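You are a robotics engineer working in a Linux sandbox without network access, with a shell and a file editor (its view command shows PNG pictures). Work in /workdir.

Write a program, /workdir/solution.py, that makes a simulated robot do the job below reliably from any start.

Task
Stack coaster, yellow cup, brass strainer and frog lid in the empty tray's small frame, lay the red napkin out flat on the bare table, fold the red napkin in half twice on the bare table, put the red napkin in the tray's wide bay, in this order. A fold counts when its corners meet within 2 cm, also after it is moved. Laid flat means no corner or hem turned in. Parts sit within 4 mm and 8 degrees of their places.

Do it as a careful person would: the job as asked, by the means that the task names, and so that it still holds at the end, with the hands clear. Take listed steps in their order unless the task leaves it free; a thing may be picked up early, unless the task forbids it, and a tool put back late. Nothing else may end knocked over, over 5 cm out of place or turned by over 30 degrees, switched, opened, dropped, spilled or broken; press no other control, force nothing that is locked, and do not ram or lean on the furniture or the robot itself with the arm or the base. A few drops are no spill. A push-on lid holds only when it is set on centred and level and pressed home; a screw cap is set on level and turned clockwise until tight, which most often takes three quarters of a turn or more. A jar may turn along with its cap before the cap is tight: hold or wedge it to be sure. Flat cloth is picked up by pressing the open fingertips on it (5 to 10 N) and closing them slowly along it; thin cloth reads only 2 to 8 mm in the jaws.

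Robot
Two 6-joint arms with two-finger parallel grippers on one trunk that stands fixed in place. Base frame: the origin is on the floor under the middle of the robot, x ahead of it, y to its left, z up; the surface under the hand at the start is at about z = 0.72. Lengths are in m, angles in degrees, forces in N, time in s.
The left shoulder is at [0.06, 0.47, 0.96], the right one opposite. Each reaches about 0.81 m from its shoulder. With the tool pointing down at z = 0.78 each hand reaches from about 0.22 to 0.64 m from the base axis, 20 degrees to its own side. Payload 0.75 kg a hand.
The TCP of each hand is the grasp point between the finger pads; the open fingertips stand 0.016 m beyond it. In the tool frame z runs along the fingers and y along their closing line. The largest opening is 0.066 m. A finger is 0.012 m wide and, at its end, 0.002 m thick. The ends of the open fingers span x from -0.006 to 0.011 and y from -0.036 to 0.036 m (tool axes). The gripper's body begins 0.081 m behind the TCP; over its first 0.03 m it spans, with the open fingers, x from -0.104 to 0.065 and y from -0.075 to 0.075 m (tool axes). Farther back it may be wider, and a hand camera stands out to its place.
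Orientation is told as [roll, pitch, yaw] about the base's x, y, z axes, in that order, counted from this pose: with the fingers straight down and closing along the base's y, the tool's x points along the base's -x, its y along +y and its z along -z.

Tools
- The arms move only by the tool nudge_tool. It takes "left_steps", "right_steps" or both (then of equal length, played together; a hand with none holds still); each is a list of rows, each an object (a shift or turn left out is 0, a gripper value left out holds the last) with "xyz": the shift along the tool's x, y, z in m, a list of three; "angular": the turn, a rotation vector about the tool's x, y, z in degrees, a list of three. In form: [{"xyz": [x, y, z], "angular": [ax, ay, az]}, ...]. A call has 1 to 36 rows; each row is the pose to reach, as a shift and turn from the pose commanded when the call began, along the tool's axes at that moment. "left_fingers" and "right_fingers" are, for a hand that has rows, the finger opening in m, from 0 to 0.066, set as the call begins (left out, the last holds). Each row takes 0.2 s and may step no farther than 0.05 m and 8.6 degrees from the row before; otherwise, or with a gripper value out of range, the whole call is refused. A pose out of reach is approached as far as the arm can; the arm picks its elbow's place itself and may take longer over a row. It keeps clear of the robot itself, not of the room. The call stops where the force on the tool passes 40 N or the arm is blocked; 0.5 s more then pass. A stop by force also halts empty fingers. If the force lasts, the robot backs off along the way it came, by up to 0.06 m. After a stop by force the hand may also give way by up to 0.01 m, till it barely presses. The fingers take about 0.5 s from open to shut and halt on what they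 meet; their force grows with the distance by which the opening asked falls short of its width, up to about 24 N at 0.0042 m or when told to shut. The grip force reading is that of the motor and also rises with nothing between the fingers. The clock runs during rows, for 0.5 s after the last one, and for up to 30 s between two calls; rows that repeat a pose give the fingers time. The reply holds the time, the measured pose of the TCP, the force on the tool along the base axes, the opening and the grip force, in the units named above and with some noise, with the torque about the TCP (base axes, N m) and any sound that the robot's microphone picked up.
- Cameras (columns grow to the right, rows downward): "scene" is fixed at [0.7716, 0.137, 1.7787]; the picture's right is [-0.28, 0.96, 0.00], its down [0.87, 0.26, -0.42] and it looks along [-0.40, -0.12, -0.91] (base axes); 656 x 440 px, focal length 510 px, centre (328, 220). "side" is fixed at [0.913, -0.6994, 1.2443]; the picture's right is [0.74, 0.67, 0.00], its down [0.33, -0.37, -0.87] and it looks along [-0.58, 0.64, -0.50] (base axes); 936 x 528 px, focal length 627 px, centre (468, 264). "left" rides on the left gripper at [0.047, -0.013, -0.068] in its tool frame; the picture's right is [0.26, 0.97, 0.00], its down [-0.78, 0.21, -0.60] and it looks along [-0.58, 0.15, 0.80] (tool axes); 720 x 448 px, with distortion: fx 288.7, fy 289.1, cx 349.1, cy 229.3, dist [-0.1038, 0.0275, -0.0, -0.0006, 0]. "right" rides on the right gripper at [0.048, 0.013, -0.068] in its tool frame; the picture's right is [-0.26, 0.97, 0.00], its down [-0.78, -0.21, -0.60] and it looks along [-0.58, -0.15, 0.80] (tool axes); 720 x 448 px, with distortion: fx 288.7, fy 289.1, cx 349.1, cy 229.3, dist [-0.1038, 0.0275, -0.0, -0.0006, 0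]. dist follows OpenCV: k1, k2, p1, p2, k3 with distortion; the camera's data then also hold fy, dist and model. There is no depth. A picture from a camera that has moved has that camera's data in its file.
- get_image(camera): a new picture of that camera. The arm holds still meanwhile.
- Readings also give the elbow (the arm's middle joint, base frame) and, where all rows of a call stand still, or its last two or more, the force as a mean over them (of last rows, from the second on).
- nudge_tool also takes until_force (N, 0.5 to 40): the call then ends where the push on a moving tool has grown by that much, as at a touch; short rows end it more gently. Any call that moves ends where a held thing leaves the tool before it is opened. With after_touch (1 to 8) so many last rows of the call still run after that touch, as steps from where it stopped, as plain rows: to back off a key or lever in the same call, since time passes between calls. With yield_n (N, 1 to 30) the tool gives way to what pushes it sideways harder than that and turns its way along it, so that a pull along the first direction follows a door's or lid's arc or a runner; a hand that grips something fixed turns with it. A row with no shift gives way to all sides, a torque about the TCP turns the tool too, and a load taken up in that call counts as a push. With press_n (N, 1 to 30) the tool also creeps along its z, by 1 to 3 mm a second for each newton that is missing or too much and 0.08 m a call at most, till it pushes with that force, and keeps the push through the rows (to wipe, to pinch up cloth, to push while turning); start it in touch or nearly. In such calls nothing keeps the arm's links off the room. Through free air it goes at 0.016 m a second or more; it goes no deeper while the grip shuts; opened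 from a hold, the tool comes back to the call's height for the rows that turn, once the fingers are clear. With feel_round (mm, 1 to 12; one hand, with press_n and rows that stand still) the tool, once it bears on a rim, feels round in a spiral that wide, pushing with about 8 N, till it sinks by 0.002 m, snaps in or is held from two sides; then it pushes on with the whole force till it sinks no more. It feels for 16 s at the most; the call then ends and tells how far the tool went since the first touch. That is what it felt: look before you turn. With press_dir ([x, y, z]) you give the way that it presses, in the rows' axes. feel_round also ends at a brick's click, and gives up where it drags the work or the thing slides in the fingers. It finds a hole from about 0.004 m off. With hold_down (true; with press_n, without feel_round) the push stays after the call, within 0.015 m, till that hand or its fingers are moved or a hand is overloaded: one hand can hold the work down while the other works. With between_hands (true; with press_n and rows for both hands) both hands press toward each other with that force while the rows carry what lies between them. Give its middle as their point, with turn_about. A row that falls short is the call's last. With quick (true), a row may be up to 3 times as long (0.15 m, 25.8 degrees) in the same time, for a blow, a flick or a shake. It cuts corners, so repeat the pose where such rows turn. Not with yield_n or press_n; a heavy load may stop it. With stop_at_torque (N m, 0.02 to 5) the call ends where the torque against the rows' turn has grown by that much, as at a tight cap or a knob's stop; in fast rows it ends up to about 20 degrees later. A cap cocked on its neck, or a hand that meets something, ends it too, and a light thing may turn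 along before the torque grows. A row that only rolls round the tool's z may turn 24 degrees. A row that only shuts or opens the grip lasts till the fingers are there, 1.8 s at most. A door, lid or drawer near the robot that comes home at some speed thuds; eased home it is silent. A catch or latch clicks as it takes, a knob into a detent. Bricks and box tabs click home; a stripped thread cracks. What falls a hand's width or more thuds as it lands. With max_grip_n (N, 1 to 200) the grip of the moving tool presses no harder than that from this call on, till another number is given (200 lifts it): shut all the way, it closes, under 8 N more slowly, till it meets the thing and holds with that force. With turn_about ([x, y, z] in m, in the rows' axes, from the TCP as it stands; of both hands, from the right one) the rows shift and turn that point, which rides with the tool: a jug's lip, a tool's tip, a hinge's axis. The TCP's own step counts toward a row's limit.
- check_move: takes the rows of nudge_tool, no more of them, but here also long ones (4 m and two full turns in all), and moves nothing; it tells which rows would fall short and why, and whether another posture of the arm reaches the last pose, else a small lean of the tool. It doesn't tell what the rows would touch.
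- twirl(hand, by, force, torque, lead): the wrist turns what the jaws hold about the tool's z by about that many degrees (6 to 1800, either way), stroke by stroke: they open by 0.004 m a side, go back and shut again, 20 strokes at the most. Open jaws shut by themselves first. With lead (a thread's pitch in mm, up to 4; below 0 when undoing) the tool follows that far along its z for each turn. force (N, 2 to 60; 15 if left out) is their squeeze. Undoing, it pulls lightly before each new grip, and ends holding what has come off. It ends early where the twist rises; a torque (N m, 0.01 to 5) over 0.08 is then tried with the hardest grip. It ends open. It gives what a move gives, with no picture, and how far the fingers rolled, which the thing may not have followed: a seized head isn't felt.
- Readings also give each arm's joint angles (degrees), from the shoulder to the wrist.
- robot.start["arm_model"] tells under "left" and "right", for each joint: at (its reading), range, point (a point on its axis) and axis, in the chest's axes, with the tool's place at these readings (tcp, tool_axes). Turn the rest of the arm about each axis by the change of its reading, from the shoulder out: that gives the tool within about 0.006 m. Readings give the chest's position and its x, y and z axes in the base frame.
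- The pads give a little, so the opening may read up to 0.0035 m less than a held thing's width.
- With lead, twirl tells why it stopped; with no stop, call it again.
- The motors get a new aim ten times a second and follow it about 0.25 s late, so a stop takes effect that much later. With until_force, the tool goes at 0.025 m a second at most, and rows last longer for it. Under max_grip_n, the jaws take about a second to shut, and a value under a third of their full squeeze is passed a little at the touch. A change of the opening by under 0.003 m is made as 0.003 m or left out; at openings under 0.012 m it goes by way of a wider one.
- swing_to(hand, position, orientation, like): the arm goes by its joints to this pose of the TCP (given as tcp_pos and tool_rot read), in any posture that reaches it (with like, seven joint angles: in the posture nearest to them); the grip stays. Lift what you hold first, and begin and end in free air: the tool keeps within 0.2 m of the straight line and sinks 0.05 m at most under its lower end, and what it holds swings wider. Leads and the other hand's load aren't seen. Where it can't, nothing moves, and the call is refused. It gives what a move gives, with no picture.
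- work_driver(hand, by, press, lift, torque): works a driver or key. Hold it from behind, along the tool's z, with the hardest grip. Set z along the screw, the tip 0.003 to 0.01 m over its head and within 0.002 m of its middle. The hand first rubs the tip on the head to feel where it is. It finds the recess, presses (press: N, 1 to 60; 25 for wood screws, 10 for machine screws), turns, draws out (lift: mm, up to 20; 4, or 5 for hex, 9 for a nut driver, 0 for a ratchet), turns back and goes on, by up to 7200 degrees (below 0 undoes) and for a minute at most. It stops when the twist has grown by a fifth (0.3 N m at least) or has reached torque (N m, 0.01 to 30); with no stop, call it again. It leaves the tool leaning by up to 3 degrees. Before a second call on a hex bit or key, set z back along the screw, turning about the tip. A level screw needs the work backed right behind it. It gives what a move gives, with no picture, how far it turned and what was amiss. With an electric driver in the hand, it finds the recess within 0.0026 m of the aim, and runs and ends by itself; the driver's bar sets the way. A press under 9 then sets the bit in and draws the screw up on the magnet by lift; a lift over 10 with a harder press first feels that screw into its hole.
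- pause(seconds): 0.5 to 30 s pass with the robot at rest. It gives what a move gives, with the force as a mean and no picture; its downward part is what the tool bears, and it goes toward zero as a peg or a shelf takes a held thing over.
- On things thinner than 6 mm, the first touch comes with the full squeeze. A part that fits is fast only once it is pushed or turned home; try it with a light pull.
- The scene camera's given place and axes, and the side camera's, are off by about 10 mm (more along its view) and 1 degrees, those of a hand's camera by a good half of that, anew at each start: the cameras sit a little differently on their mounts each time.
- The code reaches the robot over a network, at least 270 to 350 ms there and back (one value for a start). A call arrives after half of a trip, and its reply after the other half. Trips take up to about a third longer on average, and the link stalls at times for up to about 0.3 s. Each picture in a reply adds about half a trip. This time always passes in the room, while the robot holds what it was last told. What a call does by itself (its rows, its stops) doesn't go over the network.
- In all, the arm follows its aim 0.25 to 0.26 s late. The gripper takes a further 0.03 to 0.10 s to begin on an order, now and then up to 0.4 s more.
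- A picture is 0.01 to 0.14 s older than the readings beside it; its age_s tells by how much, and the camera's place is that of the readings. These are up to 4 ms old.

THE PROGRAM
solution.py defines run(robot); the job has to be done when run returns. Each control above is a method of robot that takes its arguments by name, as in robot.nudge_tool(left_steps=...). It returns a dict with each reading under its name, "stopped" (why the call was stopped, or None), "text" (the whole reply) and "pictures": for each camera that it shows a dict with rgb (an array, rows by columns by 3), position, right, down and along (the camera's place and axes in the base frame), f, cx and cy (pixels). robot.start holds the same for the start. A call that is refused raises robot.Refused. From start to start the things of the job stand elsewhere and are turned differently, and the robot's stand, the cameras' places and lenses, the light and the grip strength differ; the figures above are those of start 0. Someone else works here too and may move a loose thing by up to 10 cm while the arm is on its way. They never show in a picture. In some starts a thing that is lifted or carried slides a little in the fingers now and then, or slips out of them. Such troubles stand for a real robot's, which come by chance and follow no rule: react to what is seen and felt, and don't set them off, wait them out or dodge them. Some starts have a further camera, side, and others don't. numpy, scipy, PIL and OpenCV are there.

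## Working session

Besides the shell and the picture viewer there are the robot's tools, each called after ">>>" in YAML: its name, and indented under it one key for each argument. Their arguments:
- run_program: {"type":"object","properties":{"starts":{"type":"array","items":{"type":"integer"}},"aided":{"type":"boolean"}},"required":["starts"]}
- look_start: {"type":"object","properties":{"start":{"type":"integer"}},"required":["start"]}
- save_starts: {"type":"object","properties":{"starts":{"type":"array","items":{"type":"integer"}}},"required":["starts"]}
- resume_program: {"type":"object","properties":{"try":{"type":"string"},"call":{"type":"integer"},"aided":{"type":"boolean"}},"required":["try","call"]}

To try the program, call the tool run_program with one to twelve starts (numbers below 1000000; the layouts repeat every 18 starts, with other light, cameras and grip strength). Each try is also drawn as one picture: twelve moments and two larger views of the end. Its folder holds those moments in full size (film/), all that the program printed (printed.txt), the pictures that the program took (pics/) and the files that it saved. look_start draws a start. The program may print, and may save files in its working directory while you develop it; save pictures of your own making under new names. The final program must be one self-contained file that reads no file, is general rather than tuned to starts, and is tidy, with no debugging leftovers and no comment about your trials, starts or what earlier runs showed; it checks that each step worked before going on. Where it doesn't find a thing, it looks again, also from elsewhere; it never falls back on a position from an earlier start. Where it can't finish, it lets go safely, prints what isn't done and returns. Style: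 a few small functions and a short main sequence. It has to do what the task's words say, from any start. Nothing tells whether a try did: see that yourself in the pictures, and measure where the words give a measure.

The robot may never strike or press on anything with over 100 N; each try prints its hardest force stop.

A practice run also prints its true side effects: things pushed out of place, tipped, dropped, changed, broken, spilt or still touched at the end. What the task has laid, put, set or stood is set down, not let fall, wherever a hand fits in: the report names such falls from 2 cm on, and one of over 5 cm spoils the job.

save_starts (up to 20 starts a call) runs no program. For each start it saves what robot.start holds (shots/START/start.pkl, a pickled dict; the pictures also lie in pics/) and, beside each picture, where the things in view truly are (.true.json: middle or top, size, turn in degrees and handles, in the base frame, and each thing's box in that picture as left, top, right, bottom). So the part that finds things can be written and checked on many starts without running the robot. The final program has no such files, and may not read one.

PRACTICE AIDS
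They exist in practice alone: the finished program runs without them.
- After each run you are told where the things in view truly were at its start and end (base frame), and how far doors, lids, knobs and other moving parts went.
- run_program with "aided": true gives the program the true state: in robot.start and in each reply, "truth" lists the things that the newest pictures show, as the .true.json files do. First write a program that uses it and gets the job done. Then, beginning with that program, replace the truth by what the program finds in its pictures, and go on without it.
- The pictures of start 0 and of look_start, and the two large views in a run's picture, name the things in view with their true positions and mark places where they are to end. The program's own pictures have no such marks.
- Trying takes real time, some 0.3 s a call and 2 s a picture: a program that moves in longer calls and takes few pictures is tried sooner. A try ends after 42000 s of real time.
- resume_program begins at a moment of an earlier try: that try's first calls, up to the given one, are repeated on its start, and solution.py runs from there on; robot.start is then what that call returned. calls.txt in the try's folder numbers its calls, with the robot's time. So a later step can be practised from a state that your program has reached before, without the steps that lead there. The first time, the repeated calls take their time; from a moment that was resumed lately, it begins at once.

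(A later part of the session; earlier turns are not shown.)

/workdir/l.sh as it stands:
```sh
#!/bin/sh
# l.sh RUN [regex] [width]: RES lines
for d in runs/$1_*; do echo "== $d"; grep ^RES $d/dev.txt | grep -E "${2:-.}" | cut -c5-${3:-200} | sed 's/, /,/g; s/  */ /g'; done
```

```bash
cd /workdir; cp -r src bak/src_214; ./l.sh 214 'RES (P|heap|laid|F1|F2|STOW|Trouble|Error)|smooth|hem' 125 | sed "s/'lay': 8,'pics': 0,'tilt': 6,'bl': 0.025,//; s/\(hem [^ ]*\) .*/\1/"
```

```text
== runs/214_start132
P {'br': 0.022,'ws': 0.016}
heap [[51,123,5],[4,48,1],[119,-88,1],[166,80,2]] (0.37,0.758)
 hem [(1,3),(2,4)]
 unsmooth [269,252,252,271] [353,383] [1,1,28,5] (0.9,0.748)
 smoothed [271,261,262,251] [380,359] [1,1,11,4] (0.87,0.739)
 unsmooth [271,261,262,251] [380,359] [1,1,11,4] (0.87,0.739)
 smoothed [256,270,269,249] [335,401] [1,1,11,2] (0.84,0.74)
 unsmooth [256,270,269,249] [335,401] [1,1,11,2] (0.84,0.74)
 smoothed [272,271,258,258] [385,363] [1,1,11,2] (0.9,0.734)
laid [1,2,3,0] [272,271,258,258] [385,363] [1,1,11,2] (0.9,0.734)
F1 False T-B left [272,-9,1] right [258,3,10]
Trouble F1
== runs/214_start134
P {'br': 0.017,'ws': 0}
heap [[76,100,4],[-18,-48,1],[189,-132,1],[142,90,0]] (0.45,0.756)
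 hem [(1,6),(2,3)]
 unsmooth [269,265,271,272] [374,388] [1,1,6,5] (0.95,0.733)
 smoothed [274,267,260,255] [384,363] [1,1,5,5] (0.89,0.734)
laid [1,2,3,0] [274,267,260,255] [384,363] [1,1,5,5] (0.89,0.734)
F1 False T-B left [274,0,4] right [260,11,4]
Trouble F1
== runs/214_start136
P {'br': 0.017,'ws': 0.016}
Trouble the cup does not sit in its place
== runs/214_start141
P {'br': 0.022,'ws': 0}
Trouble cannot find the strainer
== runs/214_start144
P {'br': 0.022,'ws': 0}
heap [[103,176,4],[1,40,7],[133,-83,1],[232,85,26]] (0.44,0.753)
 hem [(1,4),(2,2)]
 unsmooth [273,265,269,272] [373,390] [1,6,7,3] (0.94,0.732)
 smoothed [271,270,248,254] [378,359] [1,4,4,4] (0.85,0.734)
 unsmooth [271,270,248,254] [378,359] [1,4,4,4] (0.85,0.734)
 smoothed [257,271,268,257] [340,402] [1,1,3,5] (0.84,0.732)
 unsmooth [257,271,268,257] [340,402] [1,1,3,5] (0.84,0.732)
 smoothed [267,273,246,256] [370,367] [1,3,3,5] (0.86,0.735)
 hem [(2,0),(3,3)]
 hem [(2,3),(3,3)]
 hem [(0,97),(2,11)]
Trouble the napkin does not lie flat
== runs/214_start146
P {'br': 0.022,'ws': 0}
heap [[79,123,5],[6,57,17],[138,-78,1],[215,117,12]] (0.37,0.763)
 hem [(1,14),(2,3)]
 unsmooth [205,266,268,259] [354,350] [8,4,10,3] (0.83,0.748)
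 smoothed [269,270,254,240] [375,355] [9,4,11,1] (0.86,0.738)
 unsmooth [269,270,254,240] [375,355] [9,4,11,1] (0.86,0.738)
 smoothed [241,272,269,246] [332,391] [9,3,9,1] (0.82,0.737)
 unsmooth [241,272,269,246] [332,391] [9,3,9,1] (0.82,0.737)
 hem [(1,8),(2,2)]
 unsmooth [268,273,263,273] [366,395] [12,5,12,1] (0.94,0.735)
laid [1,2,3,0] [265,271,263,273] [363,395] [11,5,12,1] (0.95,0.735)
F1 True T-B left [-1,25,1] right [13,27,10]
F2 True 3D 36 xy 36 [[2,-3,1],[-1,20,1],[-3,-16,3],[2,-1,2]]
STOW 3D 259 xy 247 [[-54,-119,86],[-25,-89,114],[40,98,7],[37,111,7]] box [-79,-185] [61,74] (0.36,0.834)
Trouble the napkin has come unfolded
== runs/214_start147
P {'br': 0.017,'ws': 0}
heap [[79,113,3],[9,-21,1],[174,-94,1],[227,99,12]] (0.44,0.764)
 hem [(1,4),(2,4)]
 unsmooth [270,253,266,273] [369,383] [1,8,5,4] (0.92,0.736)
 smoothed [268,264,255,256] [383,354] [1,8,4,3] (0.87,0.733)
 unsmooth [268,264,255,256] [383,354] [1,8,4,3] (0.87,0.733)
 smoothed [253,269,268,259] [342,398] [1,2,4,2] (0.85,0.736)
 unsmooth [253,269,268,259] [342,398] [1,2,4,2] (0.85,0.736)
 hem [(1,5),(2,6)]
 unsmooth [272,270,265,277] [363,402] [1,6,4,3] (0.92,0.733)
 smoothed [246,254,250,227] [312,375] [1,3,4,1] (0.75,0.746)
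 hem [(0,3),(1,5)]
Trouble the napkin does not lie flat
== runs/214_start148
P {'br': 0.022,'ws': 0}
heap [[93,112,2],[26,-13,1],[109,-121,1],[240,72,7]] (0.41,0.762)
 hem [(1,3),(2,4)]
 unsmooth [258,258,266,271] [358,386] [10,8,4,6] (0.94,0.736)
 smoothed [255,258,252,242] [357,356] [10,4,4,7] (0.84,0.744)
 unsmooth [255,258,252,242] [357,356] [10,4,4,7] (0.84,0.744)
 smoothed [243,256,270,251] [322,396] [10,5,4,3] (0.85,0.738)
 unsmooth [243,256,270,251] [322,396] [10,5,4,3] (0.85,0.738)
 smoothed [256,256,254,254] [361,360] [9,5,3,6] (0.86,0.738)
 hem [(1,13),(2,3)]
 unsmooth [257,255,269,274] [363,382] [14,5,3,6] (0.93,0.735)
 smoothed [256,255,252,250] [353,363] [10,3,3,5] (0.84,0.741)
 unsmooth [256,255,252,250] [353,363] [10,3,3,5] (0.84,0.741)
 smoothed [255,256,251,248] [351,364] [10,3,3,5] (0.85,0.742)
Trouble the napkin does not lie flat
== runs/214_start149
P {'br': 0.017,'ws': 0}
heap [[136,176,11],[14,8,1],[164,-94,1],[195,95,7]] (0.39,0.764)
 hem [(1,6),(2,5)]
 unsmooth [267,270,257,262] [356,390] [1,7,19,6] (0.95,0.739)
 smoothed [266,274,239,243] [366,355] [1,6,13,4] (0.85,0.736)
 unsmooth [266,274,239,243] [366,355] [1,6,13,4] (0.85,0.736)
 smoothed [244,277,265,251] [329,401] [1,4,14,5] (0.84,0.741)
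 unsmooth [244,277,265,251] [329,401] [1,4,14,5] (0.84,0.741)
 smoothed [254,275,242,235] [337,372] [2,4,11,6] (0.82,0.737)
 hem [(1,10),(2,7)]
 hem [(2,9),(3,9)]
 hem [(0,3),(1,9)]
Trouble the napkin does not lie flat
== runs/214_start151
P {'br': 0.017,'ws': 0}
heap [[87,84,12],[55,-67,1],[200,-126,1],[225,39,24]] (0.41,0.759)
 hem [(1,3),(2,2)]
 hem [(1,3),(2,2)]
 unsmooth [245,263,271,255] [353,377] [1,7,6,11] (0.91,0.742)
 smoothed [260,263,246,228] [348,356] [-1,7,6,6] (0.82,0.746)
 unsmooth [260,263,246,228] [348,356] [-1,7,6,6] (0.82,0.746)
 smoothed [265,264,244,218] [349,351] [0,7,6,7] (0.8,0.749)
 unsmooth [265,264,244,218] [349,351] [0,7,6,7] (0.8,0.749)
 smoothed [268,266,244,211] [353,344] [-10,7,6,5] (0.8,0.748)
 hem [(2,6),(3,3)]
 hem [(2,8),(3,2)]
Trouble the napkin does not lie flat
== runs/214_start153
P {'br': 0.017,'ws': 0}
heap [[97,168,4],[29,-5,1],[155,-94,1],[174,135,1]] (0.39,0.758)
 hem [(1,3),(2,3)]
 hem [(1,3),(2,3)]
 unsmooth [272,267,258,274] [370,387] [1,5,3,5] (0.9,0.741)
 smoothed [268,267,261,246] [378,360] [4,5,3,4] (0.87,0.74)
 unsmooth [268,267,261,246] [378,360] [4,5,3,4] (0.87,0.74)
 smoothed [255,270,271,252] [338,400] [4,7,3,8] (0.85,0.734)
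 unsmooth [255,270,271,252] [338,400] [4,7,3,8] (0.85,0.734)
 smoothed [263,270,257,252] [375,362] [2,8,3,6] (0.86,0.735)
 hem [(1,3),(2,5)]
 unsmooth [268,270,264,276] [383,380] [1,6,4,7] (0.94,0.732)
 smoothed [264,272,250,236] [362,360] [1,5,4,7] (0.84,0.746)
Trouble the napkin does not lie flat
== runs/214_start155
P {'br': 0.017,'ws': 0.016}
heap [[114,173,13],[61,-7,1],[156,-90,1],[201,131,8]] (0.37,0.773)
 hem [(1,5),(2,4)]
 hem [(0,11),(2,7)]
 hem [(0,88),(2,5)]
 hem [(1,20),(2,8)]
 hem [(0,3),(2,7)]
 hem [(0,28),(2,92)]
 hem [(0,24),(2,13)]
Trouble the napkin does not lie flat
```

```bash
cd /workdir; wc -l src/*; cat src/f_cloth.py src/g_lay.py
```

```text
  109 src/a_base.py
   90 src/b1_room.py
  261 src/b2_robot.py
  270 src/c_vision.py
  158 src/d_survey.py
  211 src/e_stack.py
  165 src/f_cloth.py
  164 src/g_lay.py
  203 src/h_fold.py
  227 src/h_turn.py
   29 src/i_main.py
 1887 total


# ---------------------------------------------------------------- seeing and gripping the napkin

SIDE = 0.268                 # length of a hem as it lies
HOLD = 0.121                 # half the distance between two hands that hold a hem by its corners

Corner = namedtuple("Corner", "tip inward angle")


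class Outline:
    """The napkin's outline in a square area of a picture, taken to lie at a height over the table."""

    def __init__(self, view, middle, half, height=0.003):
        cell = max(0.0007, half / 280)
        points = grid(middle[:2] - half, middle[:2] + half, cell, height)
        tints, seen = view.from_above(points)
        red = ndimage.binary_opening(seen & (tints[..., 0] - tints[..., 1] > (.2 if isinstance(view.mount, Arm) else .4)))
        rims = cv2.findContours(red.astype(np.uint8), cv2.RETR_EXTERNAL, cv2.CHAIN_APPROX_NONE)[0]
        rim = max(rims, key=cv2.contourArea, default=np.zeros((1, 1, 2), np.int32))
        column, row = rim[:, 0].T
        run = np.r_[0, np.cumsum(norm(np.diff(points[row, column], axis=0)))]
        even = np.searchsorted(run, np.arange(0, run[-1] + 1e-6, 0.001)).clip(0, len(run) - 1)
        self.rim = points[row, column][even]
        self.real = ndimage.binary_erosion(seen, iterations=4)[row, column][even]
        self.area = cv2.contourArea(rim) * cell ** 2
        inside = cv2.fillPoly(np.zeros(red.shape, np.uint8), [rim], 1)
        self.middle = points[inside > 0].mean(0)
        self.inner = points[::4, ::4][ndimage.distance_transform_edt(inside)[::4, ::4] * cell > .026]

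    def tips(self, span=22, widest=125):
        """Its corners anticlockwise, as judged over span mm of the rim."""
        back, ahead = (unit(np.roll(self.rim, step, 0) - self.rim) for step in (span, -span))
        sharp = np.where(np.cross(ahead, back)[:, 2] > 0, dot(back, ahead), -1) + 1e-9 * np.arange(len(back))
        peaks = (sharp == ndimage.maximum_filter1d(sharp, 2 * span, mode="wrap")) & (sharp > np.cos(np.radians(widest)))
        found = []
        for index in np.flatnonzero(peaks & ndimage.minimum_filter1d(self.real, span, mode="wrap")):
            near, inward = np.take(self.rim, index + np.arange(-6, 7), 0, mode="wrap"), back[index] + ahead[index]
            found.append(Corner(near[np.argmin(near @ inward)], heading(inward), np.degrees(np.arccos(sharp[index]))))
        return found

    def tip_near(self, point, within, **options):
        """The corner that is nearest to a point, or None."""
        near = [corner for corner in self.tips(**options) if norm((corner.tip - point)[:2]) < within]
        return min(near, key=lambda corner: norm((corner.tip - point)[:2]), default=None)

    def farthest(self, corner, way):
        """The point of the rim near a corner that lies farthest along a way; None if that is out of sight."""
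        near = norm((self.rim - corner)[:, :2]) < .045
        index = np.argmax(self.rim @ way + near)
        return self.rim[index] if near[index] and self.real[index] else None

    def squared(self, corner, ways):
        """Where the two outermost edges near a corner would meet, given the ways out across them; None if hidden."""
        tip = self.farthest(corner, ways.sum(0))
        if tip is None:
            return None
        beyond = (self.rim[self.real & (norm(self.rim - tip) < .03)] - tip) @ ways.T
        return at_height(tip + beyond.max(0) @ ways, 0)

    def fills(self, length, width, slack):
        """Whether it is about a rectangle of this size."""
        size = sorted(cv2.minAreaRect(self.rim[:, :2].astype(np.float32))[1])
        return np.allclose(size, [width, length], atol=slack) and self.area > (.92 - 6 * slack) * size[0] * size[1]

    def corners(self):
        """Its outermost points near left, near right, far right and far left."""
        yaw = wrap(cv2.minAreaRect(self.rim[:, :2].astype(np.float32))[2], 90)
        return np.array([self.rim[np.argmax(self.rim @ toward(yaw + 135 + 90 * k))] for k in range(4)])


def overview(rig, height=0.003):
    """The napkin's outline in the scene picture."""
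    return Outline(look_over(rig), np.array([rig.room.edge + .2, TRAY.place[1] - .3]), 0.5, height)


def pinch_pose(tip, inward, bite, yaw, lean):
    """The fingertips on the table either side of a corner, reaching in from its tip as far as the bite."""
    pose = hand_pose([0, 0, 0], yaw, lean)
    end = apply(pose, np.outer(np.linspace(-.006, .011, 18), [1, 0, 0]))
    low = end[:, 2].min()
    return shifted(pose, at_height(tip + toward(inward) * (bite - max(end[end[:, 2] < low + .003] @ toward(inward))), -low))


def stance(rig, arm, tip, inward, width=0.05, bite=0.023):
    """What the easiest pinch of a corner costs, and its pose as a function of the corner's place."""
    options = [(2 * abs(turn_) + abs(tilt - 10), inward + turn_, tilt)
               for turn_ in range(-30, 31, 5) for tilt in range(-20, 51, 5)]
    poses = np.array([pinch_pose(tip, inward, bite, yaw, tilt) for _, yaw, tilt in options])
    over = rig.room.arm_strain(arm, poses, width)[1].max(1)
    brink = poses[:, 0, 3] - np.abs(poses[:, 0, 1]) * width / 2 < rig.room.edge
    costs = np.array([cost for cost, *_ in options]) + 3000 * np.maximum(over + .003, 0) + NO_WAY * (brink | (over > .005))
    return costs.min(), lambda place: pinch_pose(place, inward, bite, *options[costs.argmin()][1:])


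def cheapest(rig, arm, options, width):
    """Of these poses, each with a cost, the best one that the arm can take."""
    over = rig.room.arm_strain(arm, np.array([pose for _, pose in options]), width)[1].max(1)
    return options[np.argmin([cost for cost, _ in options] + 1e4 * np.maximum(over + .008, 0))][1]


def has_cloth(*arms):
    return all(.0006 < arm.width < .012 for arm in arms)


def close_ups(rig, corners, width):
    """Looks at a corner with each hand, and returns where they truly are; None if one is not there."""
    rig.travel({arm: aimed(at_height(tip, 0), yaw, -5, .08) for arm, (tip, yaw) in corners.items()}, over=.1, grip=width)
    found = {arm: Outline(rig.look(arm), tip, .07).tip_near(tip, .03, widest=140) for arm, (tip, _) in corners.items()}
    return found if all(found.values()) else None


def sweep(rig, goals, width):
    """Sets the open fingertips on the table and shuts them on the cloth between them."""
    rig.steer(lifted(goals, .03), give=(0.003, 10, 10, 5), grip=width, max_grip_n=200)
    rig.lower(goals, hover=.014, within=.002)
    for arm in goals:
        rig.press(arm, 6, 3)
        arm.floor = np.clip(arm.tip[2] - goals[arm][2, 3] + .001, -.005, .002)
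        for force in (6, 4, 3):
            if arm.width > .012:
                rig.press(arm, force, 2, grip=0)
    return has_cloth(*goals)


def pinch_corners(rig, corners):
    """Takes a corner of a single layer in each hand."""
    found = close_ups(rig, {arm: (tip, heading(stance(rig, arm, tip, inward)[1](tip)[:3, 1]) - 90)
                            for arm, (tip, inward, _) in corners.items()}, 0.05)
    if found is None:
        return False
    plans = {arm: stance(rig, arm, found[arm][0], corners[arm][1], bite=P.get('b' + arm.side[0], .023)) for arm in found}
    return all(cost < NO_WAY for cost, _ in plans.values()) and sweep(
        rig, {arm: pose(found[arm][0]) for arm, (_, pose) in plans.items()}, 0.05)


def edge_pose(point, yaw, lean):
    """A hand with the lowest part of its fingertips on a point."""
    return hand_pose(point, yaw, lean) @ frame(position=[-.0025 - .0085 * np.clip(lean / 8, -1, 1), 0, 0])


def touch(rig, arm, point, width, force):
    """Presses the fingertips on the cloth."""
    goal = {arm: cheapest(rig, arm, [(lean, edge_pose(at_height(point, .004), heading(point - arm.shoulder), lean))
                                     for lean in range(0, 46, 5)], width)}
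    rig.travel(lifted(goal, .03), over=.09, grip=width)
    rig.move(goal, speed=0.04, free=False)
    rig.press(arm, force, 3)


def tow(rig, point, by, width=.04):
    """Draws the fingertips along the table, and the cloth with them unless it is held."""
    arm = min(rig.arms, key=lambda arm: norm(point + by / 2 - arm.shoulder) + (arm.tip[2] < TABLE + .015))
    touch(rig, arm, point, width, 3)
    rig.steer({arm: shifted(arm.pose, by + unit(by) * .01)}, give=LEVEL, speed=0.05, **arm.pressing(3))
    rig.steer(lifted(now([arm]), .05), give=FREE)


def let_go(rig, arms, width=0.045):
    """Opens and lifts those of the hands that are not wide open."""
    if arms := [arm for arm in arms if arm.width < .063]:
        rig.stay(arms, grip=width)
        rig.steer(lifted(now(arms), .05), give=FREE, speed=0.08)




# ---------------------------------------------------------------- laying the napkin out

def lane(room, x, half):
    """The lowest and highest y along which a thing of this half width can be drawn over bare table toward x."""
    free = [y for y in np.arange(DISH.place[1], TRAY.place[1], .005)
            if room.bare([at_height([x + ahead, y], 0) for ahead in np.arange(0, SIDE, .02)], 0.005)]
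    if len(free) * .005 < SIDE:
        raise Trouble("there is no room on the table for the napkin")
    half = min(half, (free[-1] - free[0]) / 2)
    return free[0] + half, free[-1] - half


def lay_site(room):
    """Where the middle of the flat napkin's near hem is to lie."""
    x = max(room.edge + .03, .29)
    return at_height([x, np.clip(0, *lane(room, x, SIDE / 2 + .05))], 0)


def take_wad(rig, arm, wad, yaw):
    """Pinches a wad of the heaped napkin lightly, at about this heading."""
    goal = cheapest(rig, arm, [(abs(turn_) + lean, hand_pose(wad, yaw + turn_, lean))
                               for turn_ in range(-70, 71, 10) for lean in range(0, 41, 5)], .06)
    rig.travel({arm: shifted(goal, UP * .07)}, grip=.06, max_grip_n=12)
    if rig.room.top_near(wad, 0) > TABLE and not still_there(DISH, rig.look(arm)):
        return False
    rig.lower({arm: goal}, hover=.035, within=.002)
    rig.press(arm, 6, 3)
    rig.press(arm, 6, 1, grip=0)
    return arm.width > .002


def draw_out(rig, heap, site):
    """Draws the heap low out of the dish and round a bend, hand after hand, so that two corners trail flat."""
    yaw = DISH.yaw + 90
    wad = at_height(heap + toward(yaw - 10) * .043, .075)
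    bend = at_height([site[0] + .075, min(TRAY.place[1] - .225, DISH.place[1] + .39)], .065)
    way = [(wad, yaw), *zip(np.linspace(wad + toward(yaw) * P.get('knee', .13), bend - [0, .04, 0], 6), np.linspace(yaw, 88, 6)),
           (bend + [.025, -.01, 0], 70), (bend + [.095, 0, -.015], 50)]
    for arm, about in ((rig.right, 0), (rig.left, -180)):
        part = list(takewhile(lambda station: norm((station[0] - arm.shoulder)[:2]) < .7, way))
        if len(part) < 2 or not take_wad(rig, arm, at_height(part[0][0], .008), part[0][1] + about):
            return
        twist, way = heading(arm.pose[:3, 1]) - 90 - part[0][1], way[len(part) - 1:]
        part.append((at_height(part[-1][0], .015), part[-1][1]))
        rig.steer(*[{arm: hand_pose(tip, yaw + twist, 10)} for tip, yaw in part], speed=0.1, free=False)
        let_go(rig, [arm])
        park(rig)


def lies_flat(room, outline):
    """Whether the napkin lies square to the robot on the bare table, stretched out and with four sharp corners."""
    corners = outline.corners()
    sides, diagonals = (norm(corners - np.roll(corners, step, 0)) for step in (1, 2))
    return (sides.min() > .235 and diagonals.min() > .346 and outline.area > .064 and room.bare(corners, 0)
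            and abs(heading(corners[2:].sum(0) - corners[:2].sum(0))) < 12
            and all(outline.tip_near(corner, .008, span=16, widest=115) for corner in corners))


def handy(rig, arm, tip, inward, margin=.012, cost=110):
    """Whether a hand can pinch a corner there."""
    return rig.room.bare([tip], margin) and stance(rig, arm, tip, inward)[0] < cost


def fetch(rig, arm, tip, inward):
    """Draws a corner into the reach of the hand that is to pinch it."""
    shifts = [toward(way) * by for way in range(0, 360, 30) for by in (.04, .08, .12, .16)]
    for shift in sorted(shifts, key=lambda shift: norm(tip + shift - arm.shoulder) + 2 * norm(shift)):
        if handy(rig, arm, tip + shift, inward, .02, 90):
            return tow(rig, tip + toward(inward) * .035, shift)


def best_pair(rig, outline, tried, drawn):
    """A corner for each hand: best both ends of a straight hem, and not at places that have been tried.

    If the napkin has just been drawn out, the hem that trailed is the one without twists.
    """
    def cost(pair):
        chord = pair[1].tip - pair[0].tip
        first, last = (np.argmin(norm(outline.rim - corner.tip)) for corner in pair)
        rim = np.roll(outline.rim, -first, 0)[:(last - first) % len(outline.rim) + 1]
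        bulge, askew = np.abs(np.cross(rim - rim[0], unit(chord))).max(), wrap(heading(chord) + 90)
        return (bulge + max(.19 - norm(chord), 0) + np.interp(askew, [-180, -105, 0, 105, 180], [.3, 0, 0, .005, .3])
                + sum(max(angle - 98, 0) / 600 - .02 * handy(rig, arm, tip, inward) for arm, (tip, inward, angle) in zip(rig.arms, pair))
                + drawn * abs(askew - 60) / 500
                + sum(.06 for tips in tried if norm(tips - [corner.tip for corner in pair]).max() < .045))

    pairs = [pair for pair in permutations(outline.tips(widest=140), 2) if norm(pair[0].tip - pair[1].tip) > .12]
    if not pairs:
        raise Trouble("cannot see two corners of the napkin")
    return min(pairs, key=cost)


def spread(rig, site, half):
    """Lifts the napkin by the two held corners, twice half apart, and lays it down from its far hem to the site."""
    def hem(ahead, height, lean=10):
        return {arm: hand_pose(site + [ahead, half * side, height + arm.floor], -45 * side, lean)
                for arm, side in zip(rig.arms, (1, -1))}

    far = min(.345, .675 - site[0])
    rig.steer(lifted(now(rig.arms), .04), speed=0.08)
    rig.steer(hem(.08, .15), hem(.2, .31, 35), hem(far, .30, 55), give=(0.003, 15, 20, 15), free=False)
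    rig.steer(hem(far - .005, .245, 55), hem(.205, .21, 35), hem(.125, .16, 20), hem(.055, .08), hem(.012, .025),
              give=(0.002, 15, 20, 15), speed=0.1, free=False)
    rig.steer(hem(.002, .006), speed=0.06, free=False)


def trails_curled(rig, site):
    """Whether the napkin lies open beyond the hands, but with a far corner turned in."""
    outline = Outline(rig.look(), site + [SIDE / 2, 0, 0], .22)
    far = [outline.tip_near(site + [.25, side * SIDE / 2, 0], .04, span=16, widest=115) for side in (1, -1)]
    return any(far) and not all(far)


def lay_by(rig, pair, site):
    """Lays the napkin out by two corners. False if it did not come to that."""
    corners = dict(zip(rig.arms, pair))
    DBG('hem', corners)
    for arm, (tip, inward, _) in corners.items():
        if not handy(rig, arm, tip, inward):
            fetch(rig, arm, tip, inward)
            return False
    if not pinch_corners(rig, corners):
        return False
    sharp = all(corner.angle < 105 for corner in pair)
    spread(rig, site, HOLD if sharp else np.clip(norm(pair[0].tip - pair[1].tip) / 2, .085, HOLD))
    if sharp and has_cloth(*rig.arms) and trails_curled(rig, site):
        spread(rig, site, HOLD)
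    return True


def smooth(rig, corners):
    """Stretches the shorter diagonal: holds its near corner down and strokes the far one outward."""
    index = np.argmin(norm(corners[:2] - corners[2:]) + [0, .01])
    arm, near, far = rig.arms[index], corners[index], corners[index + 2]
    way = unit(far - near)
    touch(rig, arm, near + way * .04, 0, 8)
    tow(rig, far - way * .07, near - far + way * .47, P.get('ws', 0))
    rig.steer(lifted(now([arm]), .05), give=FREE)


def lay_out(rig):
    """Lays the napkin out flat on the bare table."""
    tried, drawn, strokes = [], False, 0
    for attempt in range(P.get('lay', 14)):
        outline, site = overview(rig), lay_site(rig.room)
        if strokes and lies_flat(rig.room, outline):
            return
        with suppress(Trouble):
            if norm((outline.middle - DISH.place)[:2]) < .15:
                drawn = True
                draw_out(rig, overview(rig, .02).middle, site)
            elif outline.area > .056 and strokes < 3:
                strokes += 1
                smooth(rig, outline.corners())
            else:
                pair = best_pair(rig, outline, tried, drawn)
                tried.append(np.array([corner.tip for corner in pair]))
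                if lay_by(rig, pair, site):
                    tried.append(np.array([arm.tip for arm in rig.arms]))
                    drawn, strokes = False, 0
        let_go(rig, rig.arms)
    raise Trouble("the napkin does not lie flat")
```

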